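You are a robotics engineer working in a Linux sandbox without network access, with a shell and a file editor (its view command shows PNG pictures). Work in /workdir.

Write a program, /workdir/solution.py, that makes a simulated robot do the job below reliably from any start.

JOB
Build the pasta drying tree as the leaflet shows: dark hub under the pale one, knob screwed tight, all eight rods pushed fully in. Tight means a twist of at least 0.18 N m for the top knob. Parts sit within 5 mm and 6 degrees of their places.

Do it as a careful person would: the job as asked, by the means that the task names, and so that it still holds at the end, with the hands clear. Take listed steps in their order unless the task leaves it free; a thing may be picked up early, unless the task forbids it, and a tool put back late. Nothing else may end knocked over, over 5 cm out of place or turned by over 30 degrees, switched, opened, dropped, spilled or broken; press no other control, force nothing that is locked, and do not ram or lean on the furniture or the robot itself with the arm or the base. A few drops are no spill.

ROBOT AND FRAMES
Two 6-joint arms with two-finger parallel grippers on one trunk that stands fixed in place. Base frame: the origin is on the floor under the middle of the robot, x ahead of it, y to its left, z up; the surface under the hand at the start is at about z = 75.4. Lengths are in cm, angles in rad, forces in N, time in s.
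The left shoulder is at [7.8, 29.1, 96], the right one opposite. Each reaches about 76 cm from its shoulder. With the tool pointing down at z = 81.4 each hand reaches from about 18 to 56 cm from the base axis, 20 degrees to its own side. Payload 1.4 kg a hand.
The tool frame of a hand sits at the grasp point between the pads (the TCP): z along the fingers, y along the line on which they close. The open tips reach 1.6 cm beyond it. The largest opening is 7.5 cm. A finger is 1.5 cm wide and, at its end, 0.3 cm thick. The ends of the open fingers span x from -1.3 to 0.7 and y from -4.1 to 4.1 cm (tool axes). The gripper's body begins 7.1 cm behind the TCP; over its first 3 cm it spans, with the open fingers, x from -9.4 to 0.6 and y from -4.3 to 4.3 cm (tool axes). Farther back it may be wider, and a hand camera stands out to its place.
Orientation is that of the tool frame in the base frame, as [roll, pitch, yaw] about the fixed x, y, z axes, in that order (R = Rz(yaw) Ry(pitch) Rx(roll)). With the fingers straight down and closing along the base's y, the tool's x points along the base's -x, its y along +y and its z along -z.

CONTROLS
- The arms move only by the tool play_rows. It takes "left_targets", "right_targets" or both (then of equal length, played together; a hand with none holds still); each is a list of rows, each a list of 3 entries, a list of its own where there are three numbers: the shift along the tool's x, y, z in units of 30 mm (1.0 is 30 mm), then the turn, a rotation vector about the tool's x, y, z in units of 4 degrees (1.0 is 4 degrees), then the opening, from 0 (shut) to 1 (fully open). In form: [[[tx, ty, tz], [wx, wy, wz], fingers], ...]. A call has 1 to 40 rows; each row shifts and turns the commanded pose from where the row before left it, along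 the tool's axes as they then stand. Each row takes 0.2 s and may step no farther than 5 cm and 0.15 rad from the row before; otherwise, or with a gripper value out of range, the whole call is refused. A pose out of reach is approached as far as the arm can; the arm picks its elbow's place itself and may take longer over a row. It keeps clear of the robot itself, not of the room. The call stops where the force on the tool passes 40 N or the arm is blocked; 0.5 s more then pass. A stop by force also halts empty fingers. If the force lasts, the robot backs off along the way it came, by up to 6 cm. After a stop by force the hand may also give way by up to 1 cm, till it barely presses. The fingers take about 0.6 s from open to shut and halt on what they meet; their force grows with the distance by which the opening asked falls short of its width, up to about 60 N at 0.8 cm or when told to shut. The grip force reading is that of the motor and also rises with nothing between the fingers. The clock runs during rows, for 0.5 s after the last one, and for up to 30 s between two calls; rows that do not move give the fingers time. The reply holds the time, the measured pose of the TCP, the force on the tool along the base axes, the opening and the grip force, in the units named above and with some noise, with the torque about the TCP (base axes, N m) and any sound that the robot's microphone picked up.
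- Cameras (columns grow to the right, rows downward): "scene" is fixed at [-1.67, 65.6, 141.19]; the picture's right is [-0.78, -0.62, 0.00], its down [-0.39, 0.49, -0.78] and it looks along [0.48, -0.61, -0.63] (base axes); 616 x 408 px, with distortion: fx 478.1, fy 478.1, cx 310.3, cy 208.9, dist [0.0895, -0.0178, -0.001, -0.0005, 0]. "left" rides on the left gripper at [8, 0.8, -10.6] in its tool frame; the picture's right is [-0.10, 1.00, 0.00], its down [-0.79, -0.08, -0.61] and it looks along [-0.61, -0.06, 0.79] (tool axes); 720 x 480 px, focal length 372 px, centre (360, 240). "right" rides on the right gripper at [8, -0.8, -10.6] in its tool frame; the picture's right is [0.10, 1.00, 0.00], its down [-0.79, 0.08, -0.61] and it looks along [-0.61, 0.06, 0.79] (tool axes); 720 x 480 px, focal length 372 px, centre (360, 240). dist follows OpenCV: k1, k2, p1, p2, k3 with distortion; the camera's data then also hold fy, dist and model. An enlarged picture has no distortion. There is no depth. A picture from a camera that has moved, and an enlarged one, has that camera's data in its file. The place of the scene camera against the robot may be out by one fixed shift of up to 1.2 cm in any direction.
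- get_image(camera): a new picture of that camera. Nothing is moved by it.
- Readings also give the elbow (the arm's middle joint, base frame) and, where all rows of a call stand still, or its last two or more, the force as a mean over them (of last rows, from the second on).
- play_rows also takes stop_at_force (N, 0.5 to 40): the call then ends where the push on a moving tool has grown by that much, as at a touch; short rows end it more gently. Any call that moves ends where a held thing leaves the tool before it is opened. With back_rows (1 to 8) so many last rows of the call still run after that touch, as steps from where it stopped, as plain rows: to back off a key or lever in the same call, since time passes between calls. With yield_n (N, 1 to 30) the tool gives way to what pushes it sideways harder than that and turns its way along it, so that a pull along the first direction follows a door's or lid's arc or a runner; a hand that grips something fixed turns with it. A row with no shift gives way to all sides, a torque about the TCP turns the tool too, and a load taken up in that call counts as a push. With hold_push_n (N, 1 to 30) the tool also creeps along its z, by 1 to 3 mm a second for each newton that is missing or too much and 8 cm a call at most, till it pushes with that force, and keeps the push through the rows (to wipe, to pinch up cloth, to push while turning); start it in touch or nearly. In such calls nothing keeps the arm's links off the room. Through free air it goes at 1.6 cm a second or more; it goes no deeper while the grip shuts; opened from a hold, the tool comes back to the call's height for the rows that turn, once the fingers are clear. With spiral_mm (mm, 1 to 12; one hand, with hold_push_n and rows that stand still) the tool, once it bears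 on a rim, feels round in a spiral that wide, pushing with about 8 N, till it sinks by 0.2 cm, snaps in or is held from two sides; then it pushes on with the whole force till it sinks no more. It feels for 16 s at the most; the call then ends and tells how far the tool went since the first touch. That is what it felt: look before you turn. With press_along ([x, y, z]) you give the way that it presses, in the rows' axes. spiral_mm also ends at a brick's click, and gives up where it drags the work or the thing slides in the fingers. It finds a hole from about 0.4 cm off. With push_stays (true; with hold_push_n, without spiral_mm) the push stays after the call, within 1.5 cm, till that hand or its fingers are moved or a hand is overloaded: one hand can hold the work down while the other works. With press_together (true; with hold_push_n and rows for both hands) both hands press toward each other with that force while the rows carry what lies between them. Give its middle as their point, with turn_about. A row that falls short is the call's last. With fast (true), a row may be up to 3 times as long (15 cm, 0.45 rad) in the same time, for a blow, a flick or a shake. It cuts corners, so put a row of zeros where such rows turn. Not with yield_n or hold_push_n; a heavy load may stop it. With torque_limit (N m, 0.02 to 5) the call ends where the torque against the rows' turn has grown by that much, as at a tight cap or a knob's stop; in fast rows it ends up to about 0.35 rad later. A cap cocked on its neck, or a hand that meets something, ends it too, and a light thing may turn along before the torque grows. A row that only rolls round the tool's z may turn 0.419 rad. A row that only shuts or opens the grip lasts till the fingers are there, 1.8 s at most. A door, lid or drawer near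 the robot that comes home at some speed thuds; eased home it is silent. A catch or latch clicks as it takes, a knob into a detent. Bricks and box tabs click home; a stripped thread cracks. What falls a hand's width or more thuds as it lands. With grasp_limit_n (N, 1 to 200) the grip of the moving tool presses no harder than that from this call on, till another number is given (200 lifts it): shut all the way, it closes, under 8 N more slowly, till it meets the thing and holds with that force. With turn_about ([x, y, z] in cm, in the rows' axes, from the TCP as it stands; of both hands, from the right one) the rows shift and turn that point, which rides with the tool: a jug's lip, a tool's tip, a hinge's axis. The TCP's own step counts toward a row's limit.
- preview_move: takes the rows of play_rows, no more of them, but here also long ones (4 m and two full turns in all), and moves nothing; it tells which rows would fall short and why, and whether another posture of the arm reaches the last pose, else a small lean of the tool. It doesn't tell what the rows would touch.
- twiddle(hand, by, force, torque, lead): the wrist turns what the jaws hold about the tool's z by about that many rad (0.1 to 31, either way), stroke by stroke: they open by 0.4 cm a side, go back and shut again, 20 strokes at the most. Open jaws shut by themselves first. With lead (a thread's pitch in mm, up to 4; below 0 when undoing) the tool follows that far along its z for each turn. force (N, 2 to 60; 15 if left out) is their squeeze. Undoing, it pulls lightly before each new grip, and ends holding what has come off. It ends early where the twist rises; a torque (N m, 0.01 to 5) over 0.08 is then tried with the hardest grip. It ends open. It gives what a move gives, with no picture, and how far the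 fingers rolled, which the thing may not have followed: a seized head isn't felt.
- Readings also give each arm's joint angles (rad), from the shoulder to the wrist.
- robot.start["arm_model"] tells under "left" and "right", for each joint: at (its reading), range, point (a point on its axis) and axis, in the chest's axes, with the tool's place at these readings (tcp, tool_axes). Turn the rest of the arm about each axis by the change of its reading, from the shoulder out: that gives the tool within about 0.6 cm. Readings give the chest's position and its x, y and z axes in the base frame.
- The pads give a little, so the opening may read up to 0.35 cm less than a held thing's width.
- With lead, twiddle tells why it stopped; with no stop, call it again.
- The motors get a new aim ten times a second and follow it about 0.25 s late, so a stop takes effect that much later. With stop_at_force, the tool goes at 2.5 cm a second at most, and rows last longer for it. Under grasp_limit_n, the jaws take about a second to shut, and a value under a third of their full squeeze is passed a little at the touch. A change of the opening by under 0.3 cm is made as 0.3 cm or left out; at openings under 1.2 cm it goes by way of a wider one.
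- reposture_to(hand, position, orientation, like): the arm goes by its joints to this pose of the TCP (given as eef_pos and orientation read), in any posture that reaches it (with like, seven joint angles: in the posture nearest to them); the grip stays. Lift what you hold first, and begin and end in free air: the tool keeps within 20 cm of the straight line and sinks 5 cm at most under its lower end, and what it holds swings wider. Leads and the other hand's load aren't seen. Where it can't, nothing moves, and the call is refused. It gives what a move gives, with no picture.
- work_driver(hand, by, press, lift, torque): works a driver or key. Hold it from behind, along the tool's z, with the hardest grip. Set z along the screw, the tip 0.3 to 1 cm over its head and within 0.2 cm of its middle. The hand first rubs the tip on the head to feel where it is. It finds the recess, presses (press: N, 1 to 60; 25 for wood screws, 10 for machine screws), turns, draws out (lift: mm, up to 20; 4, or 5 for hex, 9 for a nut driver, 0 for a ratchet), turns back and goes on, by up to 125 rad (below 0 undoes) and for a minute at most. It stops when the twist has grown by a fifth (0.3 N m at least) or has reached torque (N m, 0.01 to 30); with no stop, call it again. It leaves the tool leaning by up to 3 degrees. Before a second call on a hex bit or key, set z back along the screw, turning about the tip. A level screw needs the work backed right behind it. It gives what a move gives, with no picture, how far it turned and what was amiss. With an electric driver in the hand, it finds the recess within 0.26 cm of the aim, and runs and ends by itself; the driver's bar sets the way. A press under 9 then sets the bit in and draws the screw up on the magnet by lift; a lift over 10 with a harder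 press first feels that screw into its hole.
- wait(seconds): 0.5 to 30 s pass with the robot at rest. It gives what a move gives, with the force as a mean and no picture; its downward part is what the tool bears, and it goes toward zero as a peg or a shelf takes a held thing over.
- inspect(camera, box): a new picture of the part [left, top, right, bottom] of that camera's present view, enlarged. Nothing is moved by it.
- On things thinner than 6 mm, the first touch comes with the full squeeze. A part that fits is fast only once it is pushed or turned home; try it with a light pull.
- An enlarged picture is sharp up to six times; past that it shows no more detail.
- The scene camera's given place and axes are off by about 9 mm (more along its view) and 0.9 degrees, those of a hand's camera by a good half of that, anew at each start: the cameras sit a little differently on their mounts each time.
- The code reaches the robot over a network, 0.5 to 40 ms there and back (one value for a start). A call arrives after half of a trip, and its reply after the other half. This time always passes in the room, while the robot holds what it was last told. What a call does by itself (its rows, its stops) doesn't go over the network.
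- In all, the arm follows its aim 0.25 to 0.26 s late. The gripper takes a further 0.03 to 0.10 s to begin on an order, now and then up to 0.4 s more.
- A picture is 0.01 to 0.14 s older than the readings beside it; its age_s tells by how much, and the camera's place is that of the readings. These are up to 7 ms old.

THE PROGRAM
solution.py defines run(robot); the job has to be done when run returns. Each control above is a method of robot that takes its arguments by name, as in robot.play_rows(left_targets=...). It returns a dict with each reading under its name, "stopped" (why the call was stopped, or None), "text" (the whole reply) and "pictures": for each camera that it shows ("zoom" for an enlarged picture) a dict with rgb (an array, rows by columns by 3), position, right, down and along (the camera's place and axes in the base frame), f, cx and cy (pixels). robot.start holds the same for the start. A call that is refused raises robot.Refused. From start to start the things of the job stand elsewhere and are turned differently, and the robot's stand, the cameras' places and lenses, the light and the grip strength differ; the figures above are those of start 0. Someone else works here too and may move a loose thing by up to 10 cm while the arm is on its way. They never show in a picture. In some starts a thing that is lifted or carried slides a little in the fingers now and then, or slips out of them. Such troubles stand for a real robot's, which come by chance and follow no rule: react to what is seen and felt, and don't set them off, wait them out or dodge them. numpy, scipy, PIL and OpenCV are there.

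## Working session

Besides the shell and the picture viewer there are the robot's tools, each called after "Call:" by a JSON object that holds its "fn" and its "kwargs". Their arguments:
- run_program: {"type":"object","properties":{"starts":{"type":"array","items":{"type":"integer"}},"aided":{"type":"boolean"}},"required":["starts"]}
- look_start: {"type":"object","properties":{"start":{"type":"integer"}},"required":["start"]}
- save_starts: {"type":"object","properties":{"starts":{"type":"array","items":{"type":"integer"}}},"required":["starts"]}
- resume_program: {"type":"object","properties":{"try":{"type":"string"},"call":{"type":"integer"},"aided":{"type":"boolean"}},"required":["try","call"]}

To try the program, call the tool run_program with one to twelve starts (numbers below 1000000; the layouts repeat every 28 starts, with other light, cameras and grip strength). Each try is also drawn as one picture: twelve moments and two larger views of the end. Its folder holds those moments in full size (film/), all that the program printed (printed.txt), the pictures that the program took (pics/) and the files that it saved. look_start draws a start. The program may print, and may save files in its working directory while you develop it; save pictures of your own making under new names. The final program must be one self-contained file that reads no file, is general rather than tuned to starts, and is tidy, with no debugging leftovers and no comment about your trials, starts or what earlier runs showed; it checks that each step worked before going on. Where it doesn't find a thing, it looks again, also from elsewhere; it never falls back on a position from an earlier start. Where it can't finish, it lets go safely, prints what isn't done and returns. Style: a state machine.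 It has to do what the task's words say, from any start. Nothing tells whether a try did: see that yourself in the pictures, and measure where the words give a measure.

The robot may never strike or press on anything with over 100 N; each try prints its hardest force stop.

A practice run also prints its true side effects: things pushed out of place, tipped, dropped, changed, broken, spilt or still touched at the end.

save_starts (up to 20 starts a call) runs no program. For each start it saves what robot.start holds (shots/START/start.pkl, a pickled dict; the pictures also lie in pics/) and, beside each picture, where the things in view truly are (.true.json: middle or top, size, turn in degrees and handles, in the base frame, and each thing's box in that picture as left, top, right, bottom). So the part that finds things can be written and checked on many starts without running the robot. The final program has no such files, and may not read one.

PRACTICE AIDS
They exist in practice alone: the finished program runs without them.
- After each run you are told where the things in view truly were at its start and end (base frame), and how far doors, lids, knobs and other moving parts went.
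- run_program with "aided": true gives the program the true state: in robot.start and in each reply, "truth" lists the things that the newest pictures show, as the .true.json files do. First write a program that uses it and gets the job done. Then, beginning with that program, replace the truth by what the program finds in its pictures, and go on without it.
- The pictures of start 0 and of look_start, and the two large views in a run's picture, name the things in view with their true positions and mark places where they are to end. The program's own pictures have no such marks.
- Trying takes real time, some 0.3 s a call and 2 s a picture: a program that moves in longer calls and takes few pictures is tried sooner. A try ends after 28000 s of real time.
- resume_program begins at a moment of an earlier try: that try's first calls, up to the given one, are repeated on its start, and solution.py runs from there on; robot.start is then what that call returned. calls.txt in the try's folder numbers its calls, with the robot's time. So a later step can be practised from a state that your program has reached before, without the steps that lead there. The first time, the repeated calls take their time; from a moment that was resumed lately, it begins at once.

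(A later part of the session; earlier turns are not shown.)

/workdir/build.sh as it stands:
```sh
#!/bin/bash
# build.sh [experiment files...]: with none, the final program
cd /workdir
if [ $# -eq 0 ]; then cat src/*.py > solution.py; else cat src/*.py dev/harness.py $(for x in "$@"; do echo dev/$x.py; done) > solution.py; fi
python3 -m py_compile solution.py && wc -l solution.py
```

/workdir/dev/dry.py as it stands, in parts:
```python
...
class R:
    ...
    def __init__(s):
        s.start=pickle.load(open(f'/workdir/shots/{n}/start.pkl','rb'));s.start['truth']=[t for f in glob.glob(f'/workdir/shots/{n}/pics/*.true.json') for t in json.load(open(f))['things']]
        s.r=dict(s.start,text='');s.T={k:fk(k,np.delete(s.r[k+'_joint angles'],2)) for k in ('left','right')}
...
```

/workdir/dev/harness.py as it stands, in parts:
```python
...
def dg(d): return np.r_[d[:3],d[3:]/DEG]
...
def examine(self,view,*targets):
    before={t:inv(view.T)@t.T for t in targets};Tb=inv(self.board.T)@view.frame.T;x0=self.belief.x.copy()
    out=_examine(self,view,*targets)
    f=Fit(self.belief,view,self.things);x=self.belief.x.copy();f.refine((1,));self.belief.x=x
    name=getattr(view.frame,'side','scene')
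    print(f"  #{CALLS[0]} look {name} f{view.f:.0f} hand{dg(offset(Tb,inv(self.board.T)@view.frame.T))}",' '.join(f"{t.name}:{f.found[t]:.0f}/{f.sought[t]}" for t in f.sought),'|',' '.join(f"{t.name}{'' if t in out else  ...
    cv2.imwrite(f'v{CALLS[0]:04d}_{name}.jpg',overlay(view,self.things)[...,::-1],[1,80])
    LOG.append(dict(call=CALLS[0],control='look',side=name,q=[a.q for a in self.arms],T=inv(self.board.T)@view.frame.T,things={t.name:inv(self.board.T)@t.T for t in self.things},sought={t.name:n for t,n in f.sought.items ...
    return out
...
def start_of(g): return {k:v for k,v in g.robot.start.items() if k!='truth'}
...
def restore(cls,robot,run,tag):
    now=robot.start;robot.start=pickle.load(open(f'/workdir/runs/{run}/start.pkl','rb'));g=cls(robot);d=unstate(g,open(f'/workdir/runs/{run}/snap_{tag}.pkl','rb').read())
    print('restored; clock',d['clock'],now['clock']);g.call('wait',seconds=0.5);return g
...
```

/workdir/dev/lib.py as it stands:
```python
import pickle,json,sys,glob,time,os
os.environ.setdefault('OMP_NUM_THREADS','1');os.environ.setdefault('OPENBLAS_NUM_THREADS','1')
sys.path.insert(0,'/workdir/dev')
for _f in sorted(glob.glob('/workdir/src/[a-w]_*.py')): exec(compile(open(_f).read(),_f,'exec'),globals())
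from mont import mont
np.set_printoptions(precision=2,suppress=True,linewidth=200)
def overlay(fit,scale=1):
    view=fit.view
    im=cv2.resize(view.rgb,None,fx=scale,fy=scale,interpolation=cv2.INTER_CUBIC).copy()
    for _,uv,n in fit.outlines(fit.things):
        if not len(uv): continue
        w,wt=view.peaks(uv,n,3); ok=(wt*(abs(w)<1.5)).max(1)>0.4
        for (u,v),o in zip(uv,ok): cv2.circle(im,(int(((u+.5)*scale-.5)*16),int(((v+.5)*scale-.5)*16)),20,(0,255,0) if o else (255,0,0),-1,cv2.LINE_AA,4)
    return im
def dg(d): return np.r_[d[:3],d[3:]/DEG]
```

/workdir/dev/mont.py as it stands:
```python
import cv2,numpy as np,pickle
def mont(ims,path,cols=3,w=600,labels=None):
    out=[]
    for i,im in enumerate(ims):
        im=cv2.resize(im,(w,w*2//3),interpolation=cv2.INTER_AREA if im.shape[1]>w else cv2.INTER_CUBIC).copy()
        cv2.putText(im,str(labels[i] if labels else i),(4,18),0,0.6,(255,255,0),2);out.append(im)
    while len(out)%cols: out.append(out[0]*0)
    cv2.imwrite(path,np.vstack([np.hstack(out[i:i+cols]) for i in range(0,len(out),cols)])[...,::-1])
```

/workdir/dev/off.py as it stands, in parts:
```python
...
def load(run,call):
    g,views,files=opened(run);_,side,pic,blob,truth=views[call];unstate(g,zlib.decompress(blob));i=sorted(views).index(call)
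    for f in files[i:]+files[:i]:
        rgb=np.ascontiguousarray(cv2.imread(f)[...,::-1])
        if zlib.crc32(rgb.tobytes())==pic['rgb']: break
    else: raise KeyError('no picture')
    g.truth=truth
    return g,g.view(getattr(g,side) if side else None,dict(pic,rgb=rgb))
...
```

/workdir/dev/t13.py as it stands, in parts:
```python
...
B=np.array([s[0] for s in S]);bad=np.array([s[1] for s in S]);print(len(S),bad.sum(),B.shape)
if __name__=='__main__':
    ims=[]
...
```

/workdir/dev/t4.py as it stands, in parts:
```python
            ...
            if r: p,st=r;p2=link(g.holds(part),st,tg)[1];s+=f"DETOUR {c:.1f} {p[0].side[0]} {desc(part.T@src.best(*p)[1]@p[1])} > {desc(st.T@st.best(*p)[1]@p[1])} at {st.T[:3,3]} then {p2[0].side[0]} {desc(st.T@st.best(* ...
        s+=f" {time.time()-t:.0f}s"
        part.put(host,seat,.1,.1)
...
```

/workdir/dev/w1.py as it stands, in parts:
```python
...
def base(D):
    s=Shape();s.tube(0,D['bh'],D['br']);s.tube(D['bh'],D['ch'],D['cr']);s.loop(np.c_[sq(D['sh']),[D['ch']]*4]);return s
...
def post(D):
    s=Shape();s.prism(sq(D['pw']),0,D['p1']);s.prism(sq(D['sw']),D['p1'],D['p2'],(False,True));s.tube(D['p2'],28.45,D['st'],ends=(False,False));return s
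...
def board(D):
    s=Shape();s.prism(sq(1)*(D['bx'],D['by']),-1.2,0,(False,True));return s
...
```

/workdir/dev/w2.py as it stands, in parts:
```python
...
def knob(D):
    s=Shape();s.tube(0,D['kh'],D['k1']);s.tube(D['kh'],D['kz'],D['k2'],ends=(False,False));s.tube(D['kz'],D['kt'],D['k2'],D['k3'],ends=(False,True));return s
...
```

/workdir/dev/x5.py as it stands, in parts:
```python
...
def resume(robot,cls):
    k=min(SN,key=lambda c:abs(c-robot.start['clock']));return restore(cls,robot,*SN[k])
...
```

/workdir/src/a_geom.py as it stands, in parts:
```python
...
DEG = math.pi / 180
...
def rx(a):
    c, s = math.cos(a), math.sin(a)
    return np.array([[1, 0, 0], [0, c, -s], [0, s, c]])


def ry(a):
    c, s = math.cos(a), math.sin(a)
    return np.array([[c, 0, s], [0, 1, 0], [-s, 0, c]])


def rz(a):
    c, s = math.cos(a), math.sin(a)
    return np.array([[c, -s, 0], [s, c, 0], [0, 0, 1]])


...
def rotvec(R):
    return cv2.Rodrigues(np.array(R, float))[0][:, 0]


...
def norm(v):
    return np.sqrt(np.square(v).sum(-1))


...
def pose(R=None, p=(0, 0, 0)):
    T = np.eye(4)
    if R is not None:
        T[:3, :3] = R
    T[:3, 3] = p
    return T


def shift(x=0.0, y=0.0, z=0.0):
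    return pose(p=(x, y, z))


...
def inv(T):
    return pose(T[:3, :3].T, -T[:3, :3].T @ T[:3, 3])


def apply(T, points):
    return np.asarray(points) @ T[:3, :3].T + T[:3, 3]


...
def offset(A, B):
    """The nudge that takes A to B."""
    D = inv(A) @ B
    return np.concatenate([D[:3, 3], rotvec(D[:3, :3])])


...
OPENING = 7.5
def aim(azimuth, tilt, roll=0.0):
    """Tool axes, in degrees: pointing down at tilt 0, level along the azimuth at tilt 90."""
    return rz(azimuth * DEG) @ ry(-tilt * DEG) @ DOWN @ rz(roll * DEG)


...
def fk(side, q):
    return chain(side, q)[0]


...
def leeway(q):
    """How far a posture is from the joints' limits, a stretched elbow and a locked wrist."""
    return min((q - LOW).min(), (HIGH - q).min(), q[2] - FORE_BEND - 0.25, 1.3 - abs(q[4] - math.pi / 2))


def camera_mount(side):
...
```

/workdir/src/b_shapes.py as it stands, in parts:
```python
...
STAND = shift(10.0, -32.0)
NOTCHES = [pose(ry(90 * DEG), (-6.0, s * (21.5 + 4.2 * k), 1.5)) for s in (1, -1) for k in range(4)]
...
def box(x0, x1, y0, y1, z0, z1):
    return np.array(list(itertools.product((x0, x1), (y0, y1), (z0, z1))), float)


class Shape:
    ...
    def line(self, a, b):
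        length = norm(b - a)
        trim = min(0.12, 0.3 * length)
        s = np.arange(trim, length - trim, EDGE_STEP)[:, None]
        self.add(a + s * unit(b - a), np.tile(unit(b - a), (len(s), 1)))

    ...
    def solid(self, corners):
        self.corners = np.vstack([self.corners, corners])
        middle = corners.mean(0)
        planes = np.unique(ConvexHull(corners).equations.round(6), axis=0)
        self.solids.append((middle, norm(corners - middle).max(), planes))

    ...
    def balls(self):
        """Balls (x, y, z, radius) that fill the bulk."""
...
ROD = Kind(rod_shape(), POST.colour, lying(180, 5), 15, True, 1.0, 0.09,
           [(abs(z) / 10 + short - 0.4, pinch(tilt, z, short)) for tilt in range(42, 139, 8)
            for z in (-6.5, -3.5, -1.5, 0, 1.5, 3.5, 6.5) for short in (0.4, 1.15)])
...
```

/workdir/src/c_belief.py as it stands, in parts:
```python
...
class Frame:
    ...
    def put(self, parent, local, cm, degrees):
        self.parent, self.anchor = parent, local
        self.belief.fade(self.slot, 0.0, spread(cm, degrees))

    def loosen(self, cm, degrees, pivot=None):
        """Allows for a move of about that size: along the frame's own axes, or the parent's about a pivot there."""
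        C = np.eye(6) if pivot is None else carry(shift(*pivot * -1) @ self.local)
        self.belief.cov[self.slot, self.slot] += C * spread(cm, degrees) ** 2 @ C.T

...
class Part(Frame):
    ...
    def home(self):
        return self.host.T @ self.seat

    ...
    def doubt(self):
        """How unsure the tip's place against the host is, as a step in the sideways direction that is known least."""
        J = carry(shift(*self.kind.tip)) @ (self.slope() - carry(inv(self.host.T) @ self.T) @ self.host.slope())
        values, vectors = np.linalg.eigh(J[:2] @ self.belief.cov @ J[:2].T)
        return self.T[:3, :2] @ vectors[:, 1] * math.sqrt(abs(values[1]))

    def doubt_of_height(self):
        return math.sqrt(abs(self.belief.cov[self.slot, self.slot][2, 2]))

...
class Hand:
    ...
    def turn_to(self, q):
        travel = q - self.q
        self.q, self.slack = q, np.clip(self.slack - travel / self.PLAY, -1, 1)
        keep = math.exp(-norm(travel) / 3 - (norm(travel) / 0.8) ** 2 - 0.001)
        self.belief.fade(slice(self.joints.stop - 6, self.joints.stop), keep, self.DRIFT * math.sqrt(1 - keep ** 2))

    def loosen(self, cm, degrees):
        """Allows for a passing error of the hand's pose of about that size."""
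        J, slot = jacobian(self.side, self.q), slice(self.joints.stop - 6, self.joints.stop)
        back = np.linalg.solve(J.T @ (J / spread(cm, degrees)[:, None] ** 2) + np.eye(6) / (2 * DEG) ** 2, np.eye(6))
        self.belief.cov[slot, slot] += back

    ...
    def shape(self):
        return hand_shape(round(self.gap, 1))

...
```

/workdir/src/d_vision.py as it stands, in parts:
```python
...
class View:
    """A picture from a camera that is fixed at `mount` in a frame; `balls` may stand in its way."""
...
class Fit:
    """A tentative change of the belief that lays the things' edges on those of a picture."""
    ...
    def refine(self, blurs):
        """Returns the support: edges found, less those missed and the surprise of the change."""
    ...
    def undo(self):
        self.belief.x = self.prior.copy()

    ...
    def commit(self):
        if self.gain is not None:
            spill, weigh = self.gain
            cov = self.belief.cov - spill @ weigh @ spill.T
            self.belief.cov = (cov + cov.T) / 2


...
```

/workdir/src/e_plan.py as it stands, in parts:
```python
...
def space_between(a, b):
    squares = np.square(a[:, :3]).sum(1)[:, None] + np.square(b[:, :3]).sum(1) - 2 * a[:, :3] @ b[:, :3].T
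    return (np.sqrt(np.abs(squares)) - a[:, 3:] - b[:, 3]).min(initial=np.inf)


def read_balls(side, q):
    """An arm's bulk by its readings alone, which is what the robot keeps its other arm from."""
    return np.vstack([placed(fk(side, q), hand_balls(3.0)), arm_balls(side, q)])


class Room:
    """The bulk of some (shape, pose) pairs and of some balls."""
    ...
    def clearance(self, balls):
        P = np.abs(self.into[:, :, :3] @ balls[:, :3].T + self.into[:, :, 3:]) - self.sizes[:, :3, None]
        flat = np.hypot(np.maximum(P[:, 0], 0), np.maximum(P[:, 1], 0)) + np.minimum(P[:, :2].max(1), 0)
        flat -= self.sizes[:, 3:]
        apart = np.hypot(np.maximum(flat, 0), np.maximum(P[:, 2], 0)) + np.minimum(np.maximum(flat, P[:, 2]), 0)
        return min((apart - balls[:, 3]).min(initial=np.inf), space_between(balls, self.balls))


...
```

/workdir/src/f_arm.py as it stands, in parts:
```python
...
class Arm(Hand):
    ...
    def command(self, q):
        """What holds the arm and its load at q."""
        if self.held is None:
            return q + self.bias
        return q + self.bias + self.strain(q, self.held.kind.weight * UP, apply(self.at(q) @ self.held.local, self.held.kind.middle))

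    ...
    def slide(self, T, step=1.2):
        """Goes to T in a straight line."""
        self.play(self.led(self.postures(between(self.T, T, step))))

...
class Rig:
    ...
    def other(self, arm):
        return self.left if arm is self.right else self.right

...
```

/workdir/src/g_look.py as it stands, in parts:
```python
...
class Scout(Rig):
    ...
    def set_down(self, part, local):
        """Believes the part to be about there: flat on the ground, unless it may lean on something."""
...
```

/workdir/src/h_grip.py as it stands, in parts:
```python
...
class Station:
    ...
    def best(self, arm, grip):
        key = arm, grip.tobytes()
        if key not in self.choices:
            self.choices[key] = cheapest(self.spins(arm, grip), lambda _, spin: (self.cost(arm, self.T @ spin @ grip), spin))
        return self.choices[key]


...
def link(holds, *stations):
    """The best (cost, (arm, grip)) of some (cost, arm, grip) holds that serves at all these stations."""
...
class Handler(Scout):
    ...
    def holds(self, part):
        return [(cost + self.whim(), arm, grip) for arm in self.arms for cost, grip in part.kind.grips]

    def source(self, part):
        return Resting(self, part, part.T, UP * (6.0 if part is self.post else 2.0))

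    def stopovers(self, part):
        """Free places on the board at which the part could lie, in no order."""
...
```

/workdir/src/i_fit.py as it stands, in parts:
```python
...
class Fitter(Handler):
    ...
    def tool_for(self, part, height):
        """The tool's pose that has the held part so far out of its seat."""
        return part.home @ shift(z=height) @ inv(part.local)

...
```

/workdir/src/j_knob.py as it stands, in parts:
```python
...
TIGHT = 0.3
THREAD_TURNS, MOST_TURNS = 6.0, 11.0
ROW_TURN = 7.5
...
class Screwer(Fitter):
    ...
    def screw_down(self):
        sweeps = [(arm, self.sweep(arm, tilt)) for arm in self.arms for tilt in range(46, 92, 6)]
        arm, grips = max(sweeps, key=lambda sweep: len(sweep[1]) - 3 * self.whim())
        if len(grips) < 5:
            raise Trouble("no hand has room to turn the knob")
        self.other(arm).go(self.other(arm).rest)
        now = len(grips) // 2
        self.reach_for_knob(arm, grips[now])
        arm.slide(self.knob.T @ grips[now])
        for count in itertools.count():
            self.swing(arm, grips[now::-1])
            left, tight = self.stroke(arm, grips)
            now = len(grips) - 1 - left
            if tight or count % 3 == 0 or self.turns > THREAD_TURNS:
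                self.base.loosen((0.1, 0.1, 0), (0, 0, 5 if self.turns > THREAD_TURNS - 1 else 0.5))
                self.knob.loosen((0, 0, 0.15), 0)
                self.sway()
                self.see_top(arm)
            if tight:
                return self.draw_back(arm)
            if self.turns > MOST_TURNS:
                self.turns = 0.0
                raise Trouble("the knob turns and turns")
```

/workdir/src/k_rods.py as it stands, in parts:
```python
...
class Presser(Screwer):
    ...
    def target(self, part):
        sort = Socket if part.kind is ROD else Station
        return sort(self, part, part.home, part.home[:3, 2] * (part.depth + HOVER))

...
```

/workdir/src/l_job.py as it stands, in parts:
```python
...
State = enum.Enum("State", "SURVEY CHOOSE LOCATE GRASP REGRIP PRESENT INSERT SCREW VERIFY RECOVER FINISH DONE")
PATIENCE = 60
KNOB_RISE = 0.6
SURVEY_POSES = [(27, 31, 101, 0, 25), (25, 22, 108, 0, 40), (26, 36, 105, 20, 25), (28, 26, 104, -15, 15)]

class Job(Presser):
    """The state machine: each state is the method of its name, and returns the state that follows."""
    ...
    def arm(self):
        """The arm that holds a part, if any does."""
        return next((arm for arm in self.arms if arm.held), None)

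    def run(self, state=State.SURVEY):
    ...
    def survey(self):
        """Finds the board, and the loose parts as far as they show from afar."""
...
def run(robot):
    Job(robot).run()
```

View /tmp/a.jpg

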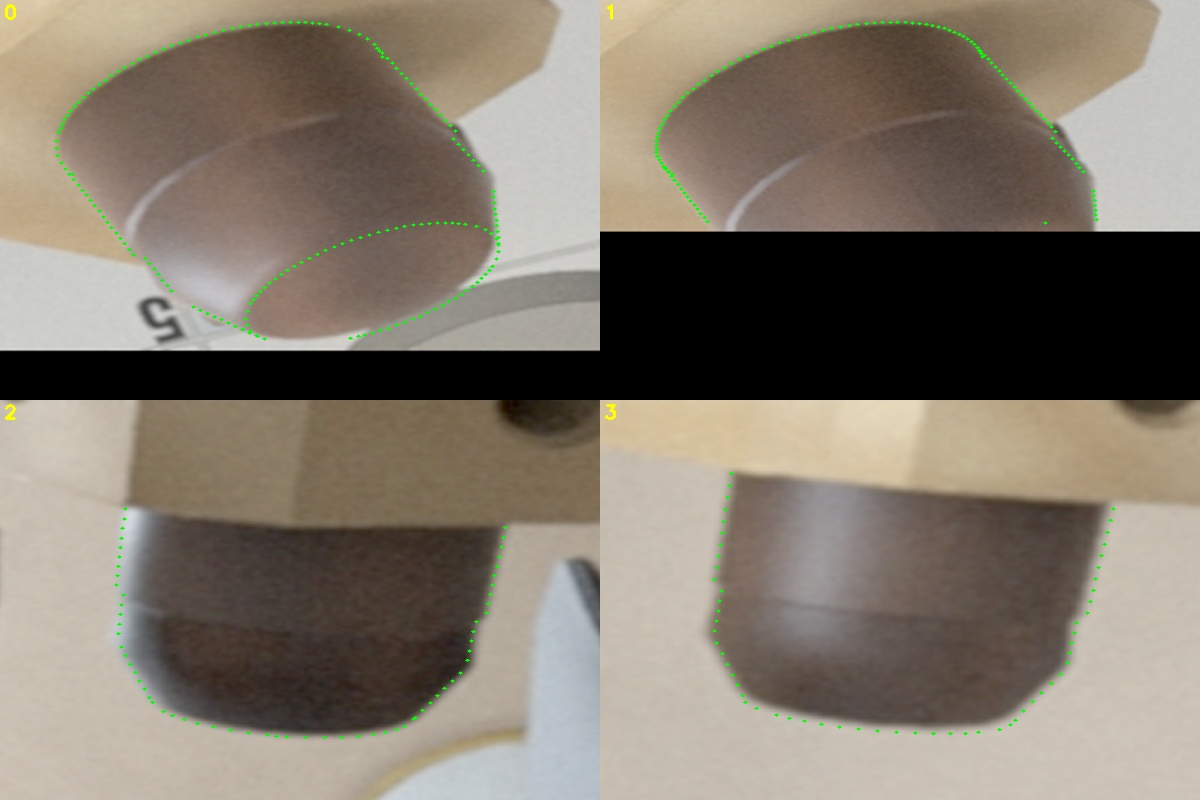

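```bash
cd /workdir
python3 - <<'E'
import json,glob
for n in (26,24,2):
    T={}
    for f in glob.glob(f'/workdir/shots/{n}/pics/*.true.json'):
        for t in json.load(open(f))['things']: T[t['name']]=t
    for k,t in T.items():
        if n==26 and 'rod' not in k or 'knob' in k: print(n,{a:b for a,b in t.items() if a!='box'})
E
cat dev/ideal.py
```

```text
26 {'name': 'square post', 'centre': [47.0, -29.0, 90.8], 'size': [1.8, 1.8, 28.5], 'yaw': -90.0, 'tilt': 0, 'foot_top_z': [76.6, 105.0]}
26 {'name': 'dark hub', 'centre': [47.0, 26.0, 78.0], 'size': [5.6, 5.6, 2.8], 'yaw': -90.0, 'tilt': 0, 'foot_top_z': [76.6, 79.4]}
26 {'name': 'pale hub', 'centre': [47.0, 35.5, 78.0], 'size': [5.6, 5.6, 2.8], 'yaw': -90.0, 'tilt': 0, 'foot_top_z': [76.6, 79.4]}
26 {'name': 'top knob', 'centre': [25.8, -36.5, 77.6], 'size': [3.2, 3.2, 3.2], 'yaw': -113.0, 'tilt': 30, 'foot_top_z': [75.2, 80.0]}
26 {'name': 'marble base', 'centre': [38.0, 3.0, 78.9], 'size': [17.6, 17.6, 4.7], 'yaw': -90.0, 'tilt': 0, 'foot_top_z': [76.6, 81.3]}
26 {'name': 'blue work board', 'centre': [37.0, 3.0, 77.5], 'size': [76.0, 32.0, 4.2], 'yaw': -90.0, 'tilt': 0, 'foot_top_z': [75.4, 79.6]}
24 {'name': 'top knob', 'centre': [44.7, -36.5, 77.6], 'size': [3.2, 3.2, 3.2], 'yaw': 131.0, 'tilt': 30, 'foot_top_z': [75.1, 80.1]}
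2 {'name': 'top knob', 'centre': [60.3, -26.6, 77.0], 'size': [3.2, 3.2, 3.2], 'yaw': -88.0, 'tilt': 88, 'foot_top_z': [74.8, 79.2]}
from lib import *
class FakeRobot: pass
BASES={0:(48,8),1:(48,3),2:(43,-7),4:(38,-2),11:(38,-7),15:(43,13),16:(53,8),17:(43,3),19:(43,-2),20:(43,8),21:(48,13),24:(58,3),26:(38,3)}
def ideal(cls,bx,by):
    globals()['true_mount']=lambda side,p:camera_mount(side)
    import lib;lib.true_mount=lambda side,p:camera_mount(side)
    r=FakeRobot();r.start=pickle.load(open('/workdir/shots/18/start.pkl','rb'));g=cls(r)
    g.board.put(None,shift(bx-1,by,76.6),.1,.1);g.post.put(g.board,STAND,.1,.1);g.base.put(g.board,shift(1),.1,.1)
    for rod,n in zip(g.rods,NOTCHES): rod.put(g.board,n,.1,.1)
    for h,y in zip(g.hubs,(23,32.5)): h.put(g.board,shift(10,y,1.4),.1,.1)
    g.knob.put(g.board,shift(5,-16,1.6),.1,.1)
    for a in g.arms: a.q=a.rest.copy()
    return g
def desc(T):
    z=T[:3,2];az=math.atan2(z[1],z[0])/DEG;t=math.acos(-z[2])/DEG;r=rotvec(aim(az,t).T@T[:3,:3])[2]/DEG
    return f"az{az:.0f} t{t:.0f} r{r:.0f}"
```

```bash
cd /workdir; cat > dev/sim.py <<'E'
"""Offline dry run of the state machine: ideal arms, perfect pictures. sim.py LAYOUTS [seed] [first rod only...]"""
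from lib import *
import traceback
true_mount=lambda side,p:camera_mount(side)
def desc(T):
    z=T[:3,2];az=math.atan2(z[1],z[0])/DEG;t=math.acos(-z[2])/DEG;r=rotvec(aim(az,t).T@T[:3,:3])[2]/DEG
    return f"az{az:.0f}t{t:.0f}r{r:.0f}"
class Bot:
    class Refused(Exception): pass
    def get_image(s,camera): return s.start
    def inspect(s,camera,box):
        p=dict(s.start['pictures'][camera]);p.pop('dist',None);k=p['rgb'].shape[1]/(box[2]-box[0])
        p.update(f=p['f']*k,cx=(p['cx']-box[0])*k,cy=(p['cy']-box[1])*k);return dict(pictures=dict(zoom=p))
View.peaks=lambda s,uv,n,reach:(np.zeros((len(uv),1)),np.full((len(uv),1),.85))
VERB=os.environ.get('V')
class Dry(Job):
    def __init__(s,n,seed,yaw=0):
        b=Bot();b.start=pickle.load(open(f'/workdir/shots/{n}/start.pkl','rb'));s.TR={t['name']:t for f in glob.glob(f'/workdir/shots/{n}/pics/*.true.json') for t in json.load(open(f))['things']}
        super().__init__(b);s.reply=dict(s.reply);s.clock=0;s.pics=0;s.n=n;s.loaded=False;s.yaw=yaw;s.line='';s.worst=9
        r=np.random.default_rng(seed*100+n)
        if seed:
            for a in s.arms: s.belief.x[a.joints.start:a.joints.start+6]=r.normal(size=6)*np.array([1,1.7,2,2,2,3])*DEG
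        bx,by,_=s.TR['marble base']['centre'];s.true_board=shift(bx-1,by,76.6);k=s.TR.get('top knob',dict(centre=[bx+5,by-14,78.2],tilt=0));t=k['tilt']
        R=np.eye(3) if t<5 else rx(t*DEG) if t<60 else ry(90*DEG)
        s.places={s.base:pose(rz(yaw*DEG),(1,0,0)),s.post:STAND,s.hubs[0]:shift(10,23,1.4),s.hubs[1]:shift(10,32.5,1.4),s.knob:inv(s.true_board)@pose(R,k['centre']),**dict(zip(s.rods,NOTCHES))}
        s.solid=Room([(s.board.shape,s.true_board),(s.surroundings,s.true_board)]+[(p.shape,s.true_board@T) for p,T in s.places.items()])
    def call(s,control,**k): s.clock+=.5
    def play(s,commands,**o):
        n=max(map(len,commands.values()));s.clock+=.5+.2*n
        for i in range(n):
            for a,Q in commands.items():
                d=offset(fk(a.side,a.aimed),fk(a.side,Q[i]));assert norm(d[:3])<=5 and norm(d[3:])<=.15,('row',d)
                a.aimed=Q[i]
                if leeway(Q[i])<-.03: s.say(f'LIMIT{leeway(Q[i]):.2f}')
                if not s.board.known: s.worst=min(s.worst,s.solid.clearance(a.balls(Q[i])))
            c=space_between(*[read_balls(a.side,a.aimed) for a in s.arms])
            if c<-.9: s.say(f'SELF{c:.1f}')
        for a,Q in commands.items():
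            if not s.loaded: a.bias*=0;a.turn_to(2*Q[-1]-a.command(Q[-1]))
            a.gap=a.opening*OPENING or (s.knob if a.held is None and s.arm or s.part is s.knob else s.part).kind.width-.1
            s.reply[a.side+'_torque']=[0,0,.4*(s.turns>6)]
    def say(s,t):
        if not s.line.endswith(t): s.line+=' '+t
    def find_board(s,views):
        s.board.put(None,s.true_board,(2.5,2.5,.4),(.05,.05,3));s.say(f'clear{s.worst:.1f}')
        for p,T in s.places.items(): p.put(s.board,T,.05,.5*p.kind.turns)
        for v in views: s.examine(v)
        return True
    def spot(s,view,part,*a,**k):
        s.set_down(part,part.local);ok=s.examine(view,part)
        if not ok and a: s.say('UNSEEN '+part.name)
        return True
    def view(s,*a,**k): s.pics+=1;return super().view(*a,**k)
    def examine(s,view,*targets):
        f=Fit(s.belief,view,s.things);f.refine((1,));f.undo();f.commit()
        if VERB: print('     look',getattr(view.frame,'side','scene'),f'{view.f:.0f}',{t.name:n for t,n in f.sought.items() if t in targets})
        return [t for t in targets if f.sought.get(t,0)>=10]
    def feed(s,arm,part,newtons,step,until=-.2):
        h=.7 if part.kind is ROD else KNOB_RISE*(part is s.knob);arm.slide(s.tool_for(part,h));s.clock+=part.depth/step*1.2+4
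    def squeeze(s,arm,rod,socket):
        arm.slide(s.tool_for(rod,0));s.loaded=True;s.say(f'push {arm.side[0]} {desc(arm.T)} z{apply(inv(rod.local),(0,0,0))[2]:.0f} hold {desc(s.other(arm).T)}')
        s.failures+=1;super().squeeze(arm,rod,socket);s.failures-=1;s.loaded=False;return 0
    def approach(s,arm,part,helper):
        ok=super().approach(arm,part,helper);s.say(f'd{norm(part.doubt()):.2f}'+('' if ok else '!'));return ok
    def take(s,arm,part,grip): super().take(arm,part,grip);s.say(f'take {arm.side[0]} {desc(arm.T)}')
    def lay_down(s,arm,stop): super().lay_down(arm,stop);s.say(f'LAY{stop.T[:2,3]}')
    def stroke(s,arm,grips):
        if s.turns==0: s.say(f'screw {arm.side[0]} {len(grips)} {desc(arm.T)}')
        return super().stroke(arm,grips)
    def seen_in_seat(s,part):
        p=s.pics;ok=super().seen_in_seat(part);s.say(f'seat{s.pics-p}'+(f' {part.doubt_of_height():.2f}' if ok else 'NO'));return ok
    def go_on(s,stop=None):
        state=State.SURVEY;t0=t1=time.process_time();bad=0
        while state is not State.DONE and state is not State.FINISH and bad<8:
            if stop and stop(s,state): return state
            try:
                was=state;state=getattr(s,state.name.lower())()
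                if was is State.VERIFY and state is State.CHOOSE:
                    d=s.part.home[:3,2];out(f' {s.part.name[:6]:6s}'+(f'{math.atan2(d[1],d[0])/DEG:5.0f}' if s.part.kind is ROD else '')+s.line+f' [{time.process_time()-t1:.0f}s]');s.line='';t1=time.process_time()
            except Trouble as e: s.say(f'TROUBLE({state.name}: {e})');s.failures+=1;s.retries+=1;bad+=1;state=State.RECOVER
        out(f'LAYOUT {s.n} {s.TR["marble base"]["centre"][:2]} {state.name} {s.line} troubles {bad} clock {s.clock:.0f} pics {s.pics} cpu {time.process_time()-t0:.0f}')
import builtins
out=functools.partial(builtins.print,flush=True)
def print(*a):
    if VERB: out(*a)
if __name__=='__main__':
    for n in eval(sys.argv[1]):
        try: Dry(n,int(sys.argv[2]),float(os.environ.get('YAW',0))).go_on()
        except Exception: traceback.print_exc()
E
cd dev; timeout 550 python3 sim.py [18] 0
```

```text
the post is in its place
 post   clear9.0 take r az-0t76r0 d0.16 d0.06 seat1 0.13 [2s]
the dark hub is in its place
 dark h take l az-0t42r0 d0.04 seat1 0.05 [1s]
the pale hub is in its place
 pale h take l az0t42r0 d0.04 seat1 0.05 [1s]
LAYOUT 18 [43.0, 3.0] RECOVER  take r az-30t48r0 d0.03 seat1 0.04 screw l 18 az27t58r0 seat1 0.04 TROUBLE(VERIFY: the knob stands 0.77 cm out of its seat) seat1 0.04 TROUBLE(VERIFY: the knob stands 0.77 cm out of its seat) seat1 0.04 TROUBLE(VERIFY: the knob stands 0.77 cm out of its seat) seat1 0.04 TROUBLE(VERIFY: the knob stands 0.77 cm out of its seat) seat1 0.04 TROUBLE(VERIFY: the knob stands 0.77 cm out of its seat) seat1 0.04 TROUBLE(VERIFY: the knob stands 0.77 cm out of its seat) seat1 0.04 TROUBLE(VERIFY: the knob stands 0.77 cm out of its seat) seat1 0.04 TROUBLE(VERIFY: the knob stands 0.77 cm out of its seat) troubles 8 clock 667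 pics 76 cpu 8
```

```bash
cd /workdir; python3 - <<'E'
def sub(f,a,b):
    s=open(f).read();assert a in s,(f,a);open(f,'w').write(s.replace(a,b,1))
sub('src/j_knob.py','THREAD_TURNS, MOST_TURNS = 6.0, 11.0','KNOB_RISE, THREAD_TURNS, MOST_TURNS = 0.6, 6.0, 11.0')
sub('src/l_job.py','KNOB_RISE = 0.6\n','')
sub('src/j_knob.py','''                self.knob.loosen((0, 0, 0.15), 0)
''','''                height = KNOB_RISE * max(0.0, 1 - self.turns / THREAD_TURNS)
                self.knob.put(self.post, self.knob.seat @ shift(z=height), (0.02, 0.02, 0.15), 0.5 * self.knob.kind.turns)
''')
sub('dev/sim.py','''def print(*a):
    if VERB: out(*a)''','''import lib;lib.print=lambda *a:None;lib.true_mount=true_mount''')
E
cd dev; timeout 550 python3 sim.py [18] 0 > /tmp/s1.txt 2>&1 & cd /workdir/dev;  timeout 550 python3 sim.py [24] 0 > /tmp/s2.txt 2>&1; wait; cut -c1-330 /tmp/s1.txt /tmp/s2.txt
```

```text
 post   clear9.0 take r az-0t76r0 d0.17 d0.05 seat1 0.13 [2s]
 dark h take l az-0t42r0 d0.04 seat1 0.05 [1s]
 pale h take l az0t42r0 d0.03 seat1 0.05 [1s]
 knob   take r az-30t48r0 d0.03 seat1 0.04 screw l 18 az27t58r0 seat1 0.04 [2s]
 rod 1     0 take l az-0t16r0 d0.08 push l az-72t62r-81 z-0 hold az18t91r0 seat1 0.10 [5s]
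 rod 2    90 take l az-44t0r-44 d0.16 d0.06 push l az0t75r90 z0 hold az78t73r0 seat1 0.06 [6s]
 rod 5   -90 take r az0t32r0 d0.06 push r az41t53r-62 z0 hold az-72t91r0 seat1 0.06 [6s]
 rod 6   180 take r az0t16r0 d0.04 push r az72t61r81 z0 hold az-30t73r0 SELF-0.9 seat1 0.05 [6s]
 rod 3    45 take l az65t0r65 d0.04 push l az-45t45r-90 z0 hold az54t91r0 seat1 0.08 [5s]
 rod 7   -45 take r az-49t0r-49 d0.04 push r az45t45r90 z-0 hold az-54t91r0 seat1 0.07 [5s]
 rod 4   135 take l az-0t48r0 d0.05 push l az-77t62r-53 z-1 hold az18t91r0 seat1 0.05 [5s]
 rod 8  -135 take r az0t48r0 d0.05 push r az83t70r67 z-1 hold az-18t82r0 seat1 0.06 [5s]
LAYOUT 18 [43.0, 3.0] FINISH  troubles 0 clock 1076 pics 123 cpu 48
Traceback (most recent call last):
  File "/workdir/dev/sim.py", line 87, in <module>
    try: Dry(n,int(sys.argv[2]),float(os.environ.get('YAW',0))).go_on()
         ~~~^^^^^^^^^^^^^^^^^^^^^^^^^^^^^^^^^^^^^^^^^^^^^^^^^^^
  File "/workdir/dev/sim.py", line 23, in __init__
    bx,by,_=s.TR['marble base']['centre'];s.true_board=shift(bx-1,by,76.6);k=s.TR.get('top knob',dict(centre=[bx+5,by-14,78.2],tilt=0));t=k['tilt']
            ~~~~^^^^^^^^^^^^^^^
KeyError: 'marble base'
```

```bash
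cd /workdir; python3 - <<'E'
def sub(f,a,b):
    s=open(f).read();assert a in s,(f,a);open(f,'w').write(s.replace(a,b,1))
sub('dev/sim.py',"bx,by,_=s.TR['marble base']['centre'];","s.TR.setdefault('marble base',dict(centre={24:(58,3,0),16:(53,8,0),27:(53,8,0)}.get(n)));bx,by,_=s.TR['marble base']['centre'];")
E
cat > dev/xj.py <<'E'
def truth_line(g,part=None):
    T=g.robot.__dict__.get('all')
    if not T: return ''
    keep=[t for t in T if 'board' not in t['name'] and 'leaflet' not in t['name'] and ('rod' not in t['name'] and (part is None or any(p.name in t['name'] for p in (part,part.host or part,g.base))) or 'rod' in t['name'] and t['centre'][2]>80 and (part is None or part.known and norm(np.array(t['centre'])-part.T[:3,3])<6))]
    return ' T:'+' '.join(f"{t['name'].split()[-1 if 'hub' not in t['name'] else 0][:4]}{t['centre']}y{t['yaw']:.0f}t{t['tilt']}".replace(' ','') for t in keep)
def wrap(cls,name,after):
    f=getattr(cls,name)
    def g(self,*a,**k):
        r=f(self,*a,**k);print('>',name,after(self,r,*a));return r
    setattr(cls,name,g)
wrap(Job,'approach',lambda g,r,arm,p,h:f"{r} doubt {norm(p.doubt()):.3f} err{dg(offset(p.home,p.T))}{truth_line(g,p)}")
wrap(Job,'feed',lambda g,r,arm,p,*a:f"err{dg(offset(p.home,p.T))}{truth_line(g,p)}")
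wrap(Job,'squeeze',lambda g,r,arm,p,s:f"left {r:.2f}{truth_line(g,p)}")
wrap(Job,'seen_in_seat',lambda g,r,p:f"{p.name} {r} "+(f"h {p.height:.2f}+-{p.doubt_of_height():.2f}" if r else '')+truth_line(g,p))
wrap(Job,'stroke',lambda g,r,arm,grips:f"{r} n{len(grips)} turns {g.turns:.2f}{truth_line(g,g.knob)}")
wrap(Job,'take',lambda g,r,arm,p,grip:f"{p.name} {arm.side} z{arm.T[:3,2]}")
wrap(Job,'spot',lambda g,r,v,p,*a:f"{p.name} {r} "+(f"{apply(p.T,p.kind.middle)} z{p.T[:3,2]}" if r else ''))
def logged(state):
    f=getattr(Job,state.name.lower())
    def g(self):
        if state.name not in('CHOOSE','VERIFY'):
            if not os.path.exists('start.pkl'): pickle.dump(start_of(self),open('start.pkl','wb'))
            open(f'snap_{CALLS[0]}.pkl','wb').write(globals()['state'](self));open(f'snap_{CALLS[0]}.txt','w').write(state.name)
            print(f"== {state.name} {self.part and self.part.name} call {CALLS[0]} t{self.reply['clock']:.0f} wall {time.time()-T0:.0f}"+(truth_line(self) if state.name in('RECOVER','FINISH','SURVEY') else ''))
        try: return f(self)
        except Trouble as e: print('!! TROUBLE',state.name,e);raise
        except Exception: print('!! ERROR');traceback.print_exc(file=sys.stdout);raise
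    setattr(Job,state.name.lower(),g)
for s_ in State:
    if s_ is not State.DONE: logged(s_)
def experiment(robot):
    if robot.start['clock']<1: return Job(robot).run()
    run,call,*stop=open('/workdir/dev/resume.txt').read().split();g=restore(Job,robot,run,call)
    if stop:
        c=Job.choose
        Job.choose=lambda s:State.DONE if sum(p.fitted for p in s.parts)>=int(stop[0]) else c(s)
    g.steps=0;g.run(State[open(f'/workdir/runs/{run}/snap_{call}.txt').read()])
E
./build.sh xj; df -h . | tail -1; cd dev; (timeout 575 python3 sim.py [24,27,15,26,11] 0 > /tmp/s1.txt 2>&1 &  timeout 575 python3 sim.py [21,2,0,4,17] 0 > /tmp/s2.txt 2>&1; wait); cut -c1-260 /tmp/s1.txt /tmp/s2.txt | grep -E 'LAYOUT|TROUBLE|LAY|SELF|LIMIT|!|NO|UNSEEN|Error|\[[0-9]{2}s'
```

```text
2325 solution.py
/dev/vda        252G  2.4G   79G   3% /
LAYOUT 24 (58, 3) RECOVER  take l az-0t42r0 LAY[45.49 -4.91] TROUBLE(GRASP: no grip gets the dark hub to its place) troubles 8 clock 110 pics 25 cpu 9
LAYOUT 27 [53.0, 8.0] RECOVER  take l az-0t42r0 LAY[40.89 21.48] TROUBLE(GRASP: no grip gets the dark hub to its place) troubles 8 clock 108 pics 25 cpu 7
LAYOUT 15 [43.0, 13.0] RECOVER  take l az-117t0r-117 d0.19 d0.15! TROUBLE(PRESENT: the right camera has no place to look from) d0.19 d0.15! TROUBLE(PRESENT: the right camera has no place to look from) d0.19 d0.15! TROUBLE(PRESENT: the right camera has no place
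LAYOUT 26 [38.0, 3.0] FINISH  troubles 0 clock 1073 pics 123 cpu 48
 rod 8  -135 take r az0t24r0 d0.04 push r az46t24r1 z-1 hold az-78t91r0 SELF-1.0 seat1 0.05 [7s]
LAYOUT 11 [38.0, -7.0] FINISH  troubles 0 clock 1097 pics 126 cpu 49
LAYOUT 21 [48.0, 13.0] RECOVER  take l az-26t0r-26 d0.16 TROUBLE(PRESENT: the right camera has no place to look from) d0.15 TROUBLE(PRESENT: the right camera has no place to look from) d0.15 TROUBLE(PRESENT: the right camera has no place to look from) TROUBLE(
LAYOUT 2 [43.0, -7.0] RECOVER  take l az0t42r0 LAY[38.87  5.96] TROUBLE(GRASP: no grip gets the dark hub to its place) troubles 8 clock 105 pics 25 cpu 8
LAYOUT 0 [48.0, 8.0] RECOVER  take l az146t0r146 d0.16 TROUBLE(PRESENT: the right camera has no place to look from) d0.16 d0.14! TROUBLE(PRESENT: the right camera has no place to look from) d0.15 d0.13! TROUBLE(PRESENT: the right camera has no place to look fr
LAYOUT 4 [38.0, -2.0] RECOVER  take r az0t36r0 LAY[ 36.91 -15.7 ] TROUBLE(GRASP: no grip gets the knob to its place) troubles 8 clock 234 pics 57 cpu 16
 rod 6   180 take r az-0t16r0 d0.05 push r az72t61r81 z0 hold az-30t73r0 SELF-0.9 seat1 0.05 [5s]
LAYOUT 17 [43.0, 3.0] FINISH  troubles 0 clock 1076 pics 123 cpu 49
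```

```bash
cd /workdir/dev; cat > t20.py <<'E'
from sim import *
def rng_(L):
    L=sorted(L);return ' '.join(f'{g[0][1]}..{g[-1][1]}' for _,x in itertools.groupby(enumerate(L),lambda p:p[1]-STEP*p[0]) for g in [list(x)])
for n in eval(sys.argv[1]):
    g=Dry(n,0);g.survey();g.post.put(g.base,g.post.seat,.01,.01);print(n,g.base.T[:2,3],g.knob.T[:3,3],g.knob.T[:3,2])
    for p,tilts,STEP in ((g.hubs[0],range(-90,91,3),3),(g.hubs[1],range(-90,91,3),3),(g.knob,range(-180,180,6),6)):
        for nm,st in (('src',g.source(p)),('tgt',g.target(p))):
            print('  ',p.name[:4],nm,*[f"{a.side[0]}: {rng_([t for t,(c,grip) in zip(tilts,p.kind.grips) if st.best(a,grip)[0]<np.inf]):28s}" for a in g.arms])
        p.put(p.host,p.seat,.01,.01)
E
python3 t20.py [24,27,2,4,0,15,21,11]
```

```text
24 [58.  3.] [ 44.7 -36.5  77.6] [ 0.   -0.5   0.87]
   dark src l: 33..42                       r:                             
   dark tgt l: -90..-78 60..90              r: -90..-75 69..90             
   pale src l: 33..42                       r:                             
   pale tgt l: -90..-75 57..90              r: -90..-72 63..90             
   knob src l:                              r: -48..78                     
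   knob tgt l: 60..108                      r: 60..108                     
27 [53.  8.] [ 70.4 -12.6  77. ] [1. 0. 0.]
   dark src l: 21..42                       r:                             
   dark tgt l: -90..-81 -72..-66 48..90     r: -90..-78 69..90             
   pale src l: 21..42                       r:                             
   pale tgt l: -90..-78 45..90              r: -90..-72 60..90             
   knob src l:                              r:                             
   knob tgt l: 48..108                      r: 60..108                     
2 [43. -7.] [ 60.3 -26.6  77. ] [1. 0. 0.]
   dark src l: -24..48                      r:                             
   dark tgt l: -90..-84 57..90              r: -90..-84 -72..-42 36..90    
   pale src l: -36..54                      r:                             
   pale tgt l: -90..-78 45..90              r: -90..-78 33..90             
   knob src l:                              r: 114..132                    
   knob tgt l: 48..108                      r: -48..-42 30..102            
4 [38. -2.] [ 56.  -25.3  77. ] [1. 0. 0.]
   dark src l: -36..48                      r:                             
   dark tgt l: 42..87                       r: -90..-87 36..90             
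   pale src l: -36..48                      r:                             
   pale tgt l: -90..-78 33..90              r: -90..-78 30..90             
   knob src l:                              r: 120..132                    
   knob tgt l: -48..-48 36..102             r: -48..-42 30..102            
0 [48.  8.] [49.5 -9.5 78.2] [0. 0. 1.]
   dark src l: -15..42                      r:                             
   dark tgt l: -90..-84 -72..-51 39..90     r: -90..-81 63..90             
   pale src l: -36..3 12..48                r:                             
   pale tgt l: -90..-78 39..90              r: -90..-75 51..90             
   knob src l: 30..48                       r: -24..48                     
   knob tgt l: -48..-48 36..102             r: 54..108                     
15 [43. 13.] [ 48.5 -14.1  78.2] [0. 0. 1.]
   dark src l: -36..48                      r:                             
   dark tgt l: -90..-84 -72..-54 30..90     r: -90..-81 63..90             
   pale src l: -36..48                      r:                             
   pale tgt l: -90..-81 30..90              r: -90..-75 51..90             
   knob src l: 36..48                       r: -24..48                     
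   knob tgt l: -48..-36 30..108             r: 54..108                     
21 [48. 13.] [62.9 -4.6 78.2] [0. 0. 1.]
   dark src l: -33..45                      r:                             
   dark tgt l: -90..-84 -69..-69 36..90     r: -90..-78 72..90             
   pale src l: -36..-6 15..48               r:                             
   pale tgt l: -90..-81 36..90              r: -90..-72 57..90             
   knob src l: 48..48                       r: 36..48                      
   knob tgt l: -48..-36 36..102             r: 60..108                     
11 [38. -7.] [ 52.6 -31.3  78.2] [0. 0. 1.]
   dark src l: -27..48                      r:                             
   dark tgt l: -90..-84 48..90              r: -90..-87 -69..-33 33..90    
   pale src l: -36..54                      r:                             
   pale tgt l: -90..-78 39..90              r: -90..-78 27..90             
   knob src l:                              r: -36..48                     
   knob tgt l: -48..-48 42..102             r: -48..-30 30..108            
```

```bash
cd /workdir/dev; cat > t21.py <<'E'
from sim import *
for n,name in eval(sys.argv[1]):
    g=Dry(n,0);g.survey();g.post.put(g.base,g.post.seat,.01,.01);p=g.hubs[0]
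    if name=='k':
        for h in g.hubs: h.put(h.host,h.seat,.01,.01)
        p=g.knob
    src,tg=g.source(p),g.target(p);H=g.holds(p);t=time.time()
    first=[h for h in H if src.best(*h[1:])[0]<np.inf];second=[h for h in H if tg.best(*h[1:])[0]<np.inf];res=[]
    for s in g.stopovers(p):
        a=link(first,s,src)[0];b=link(second,s,tg)[0];res.append((a+b,a,b,s.T))
        if len(res)>250: break
    up=[r for r in res if abs(r[3][2,2])>.5];side=[r for r in res if abs(r[3][2,2])<.5]
    print(n,name,len(first),len(second),f'{time.time()-t:.0f}s',[(len(L),*[sum(r[k]<np.inf for r in L) for k in (1,2,0)]) for L in (up,side)])
    for r in sorted(res,key=lambda r:r[0])[:3]: print('    ',np.array(r[:3]),r[3][:3,3],r[3][:3,2])
E
python3 t21.py "[(24,'h'),(27,'h'),(2,'h'),(4,'k'),(2,'k'),(26,'k')]"
```

```text
24 h 4 30 8s [(92, np.int64(60), 0, np.int64(0)), (159, 0, np.int64(63), np.int64(0))]
     [ inf 0.81  inf] [51.81 -9.27 78.  ] [0. 0. 1.]
     [ inf 0.73  inf] [63.59 22.21 78.  ] [0. 0. 1.]
     [inf inf inf] [ 63.84 -10.53  78.  ] [0. 0. 1.]
27 h 8 35 11s [(92, np.int64(72), np.int64(46), np.int64(46)), (159, np.int64(1), np.int64(97), np.int64(1))]
     [1.22 0.67 0.56] [46.41 -6.31 78.  ] [0. 0. 1.]
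     [1.22 0.66 0.56] [43.36 -5.43 78.  ] [0. 0. 1.]
     [1.24 0.67 0.57] [40.48 -5.94 78.  ] [0. 0. 1.]
2 h 25 48 22s [(92, np.int64(68), np.int64(80), np.int64(56)), (159, np.int64(4), np.int64(151), np.int64(4))]
     [1.18 0.62 0.55] [37.51  6.72 78.  ] [0. 0. 1.]
     [1.18 0.62 0.56] [33.9   5.94 78.  ] [0. 0. 1.]
     [1.18 0.62 0.56] [35.71  6.45 78.  ] [0. 0. 1.]
4 k 3 28 18s [(36, 0, np.int64(16), np.int64(0)), (215, np.int64(58), np.int64(202), np.int64(55))]
     [1.06 0.57 0.49] [34.03 14.56 78.2 ] [0.87 0.5  0.  ]
     [1.06 0.56 0.49] [34.51 14.81 78.2 ] [0.87 0.5  0.  ]
     [1.07 0.57 0.49] [33.89 12.82 78.2 ] [0.87 0.5  0.  ]
2 k 4 26 18s [(36, 0, np.int64(16), np.int64(0)), (215, np.int64(77), np.int64(191), np.int64(76))]
     [1.03 0.56 0.48] [39.03  9.56 78.2 ] [0.87 0.5  0.  ]
     [1.04 0.55 0.48] [39.51  9.81 78.2 ] [0.87 0.5  0.  ]
     [1.04 0.55 0.48] [38.89  7.82 78.2 ] [0.87 0.5  0.  ]
26 k 20 29 29s [(36, np.int64(15), np.int64(16), np.int64(15)), (215, np.int64(51), np.int64(200), np.int64(51))]
     [1.04 0.49 0.55] [ 33.83 -13.39  78.2 ] [0. 0. 1.]
     [1.04 0.49 0.55] [ 35.88 -13.6   78.2 ] [0. 0. 1.]
     [1.05 0.48 0.56] [ 31.06 -11.15  78.2 ] [0. 0. 1.]
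```

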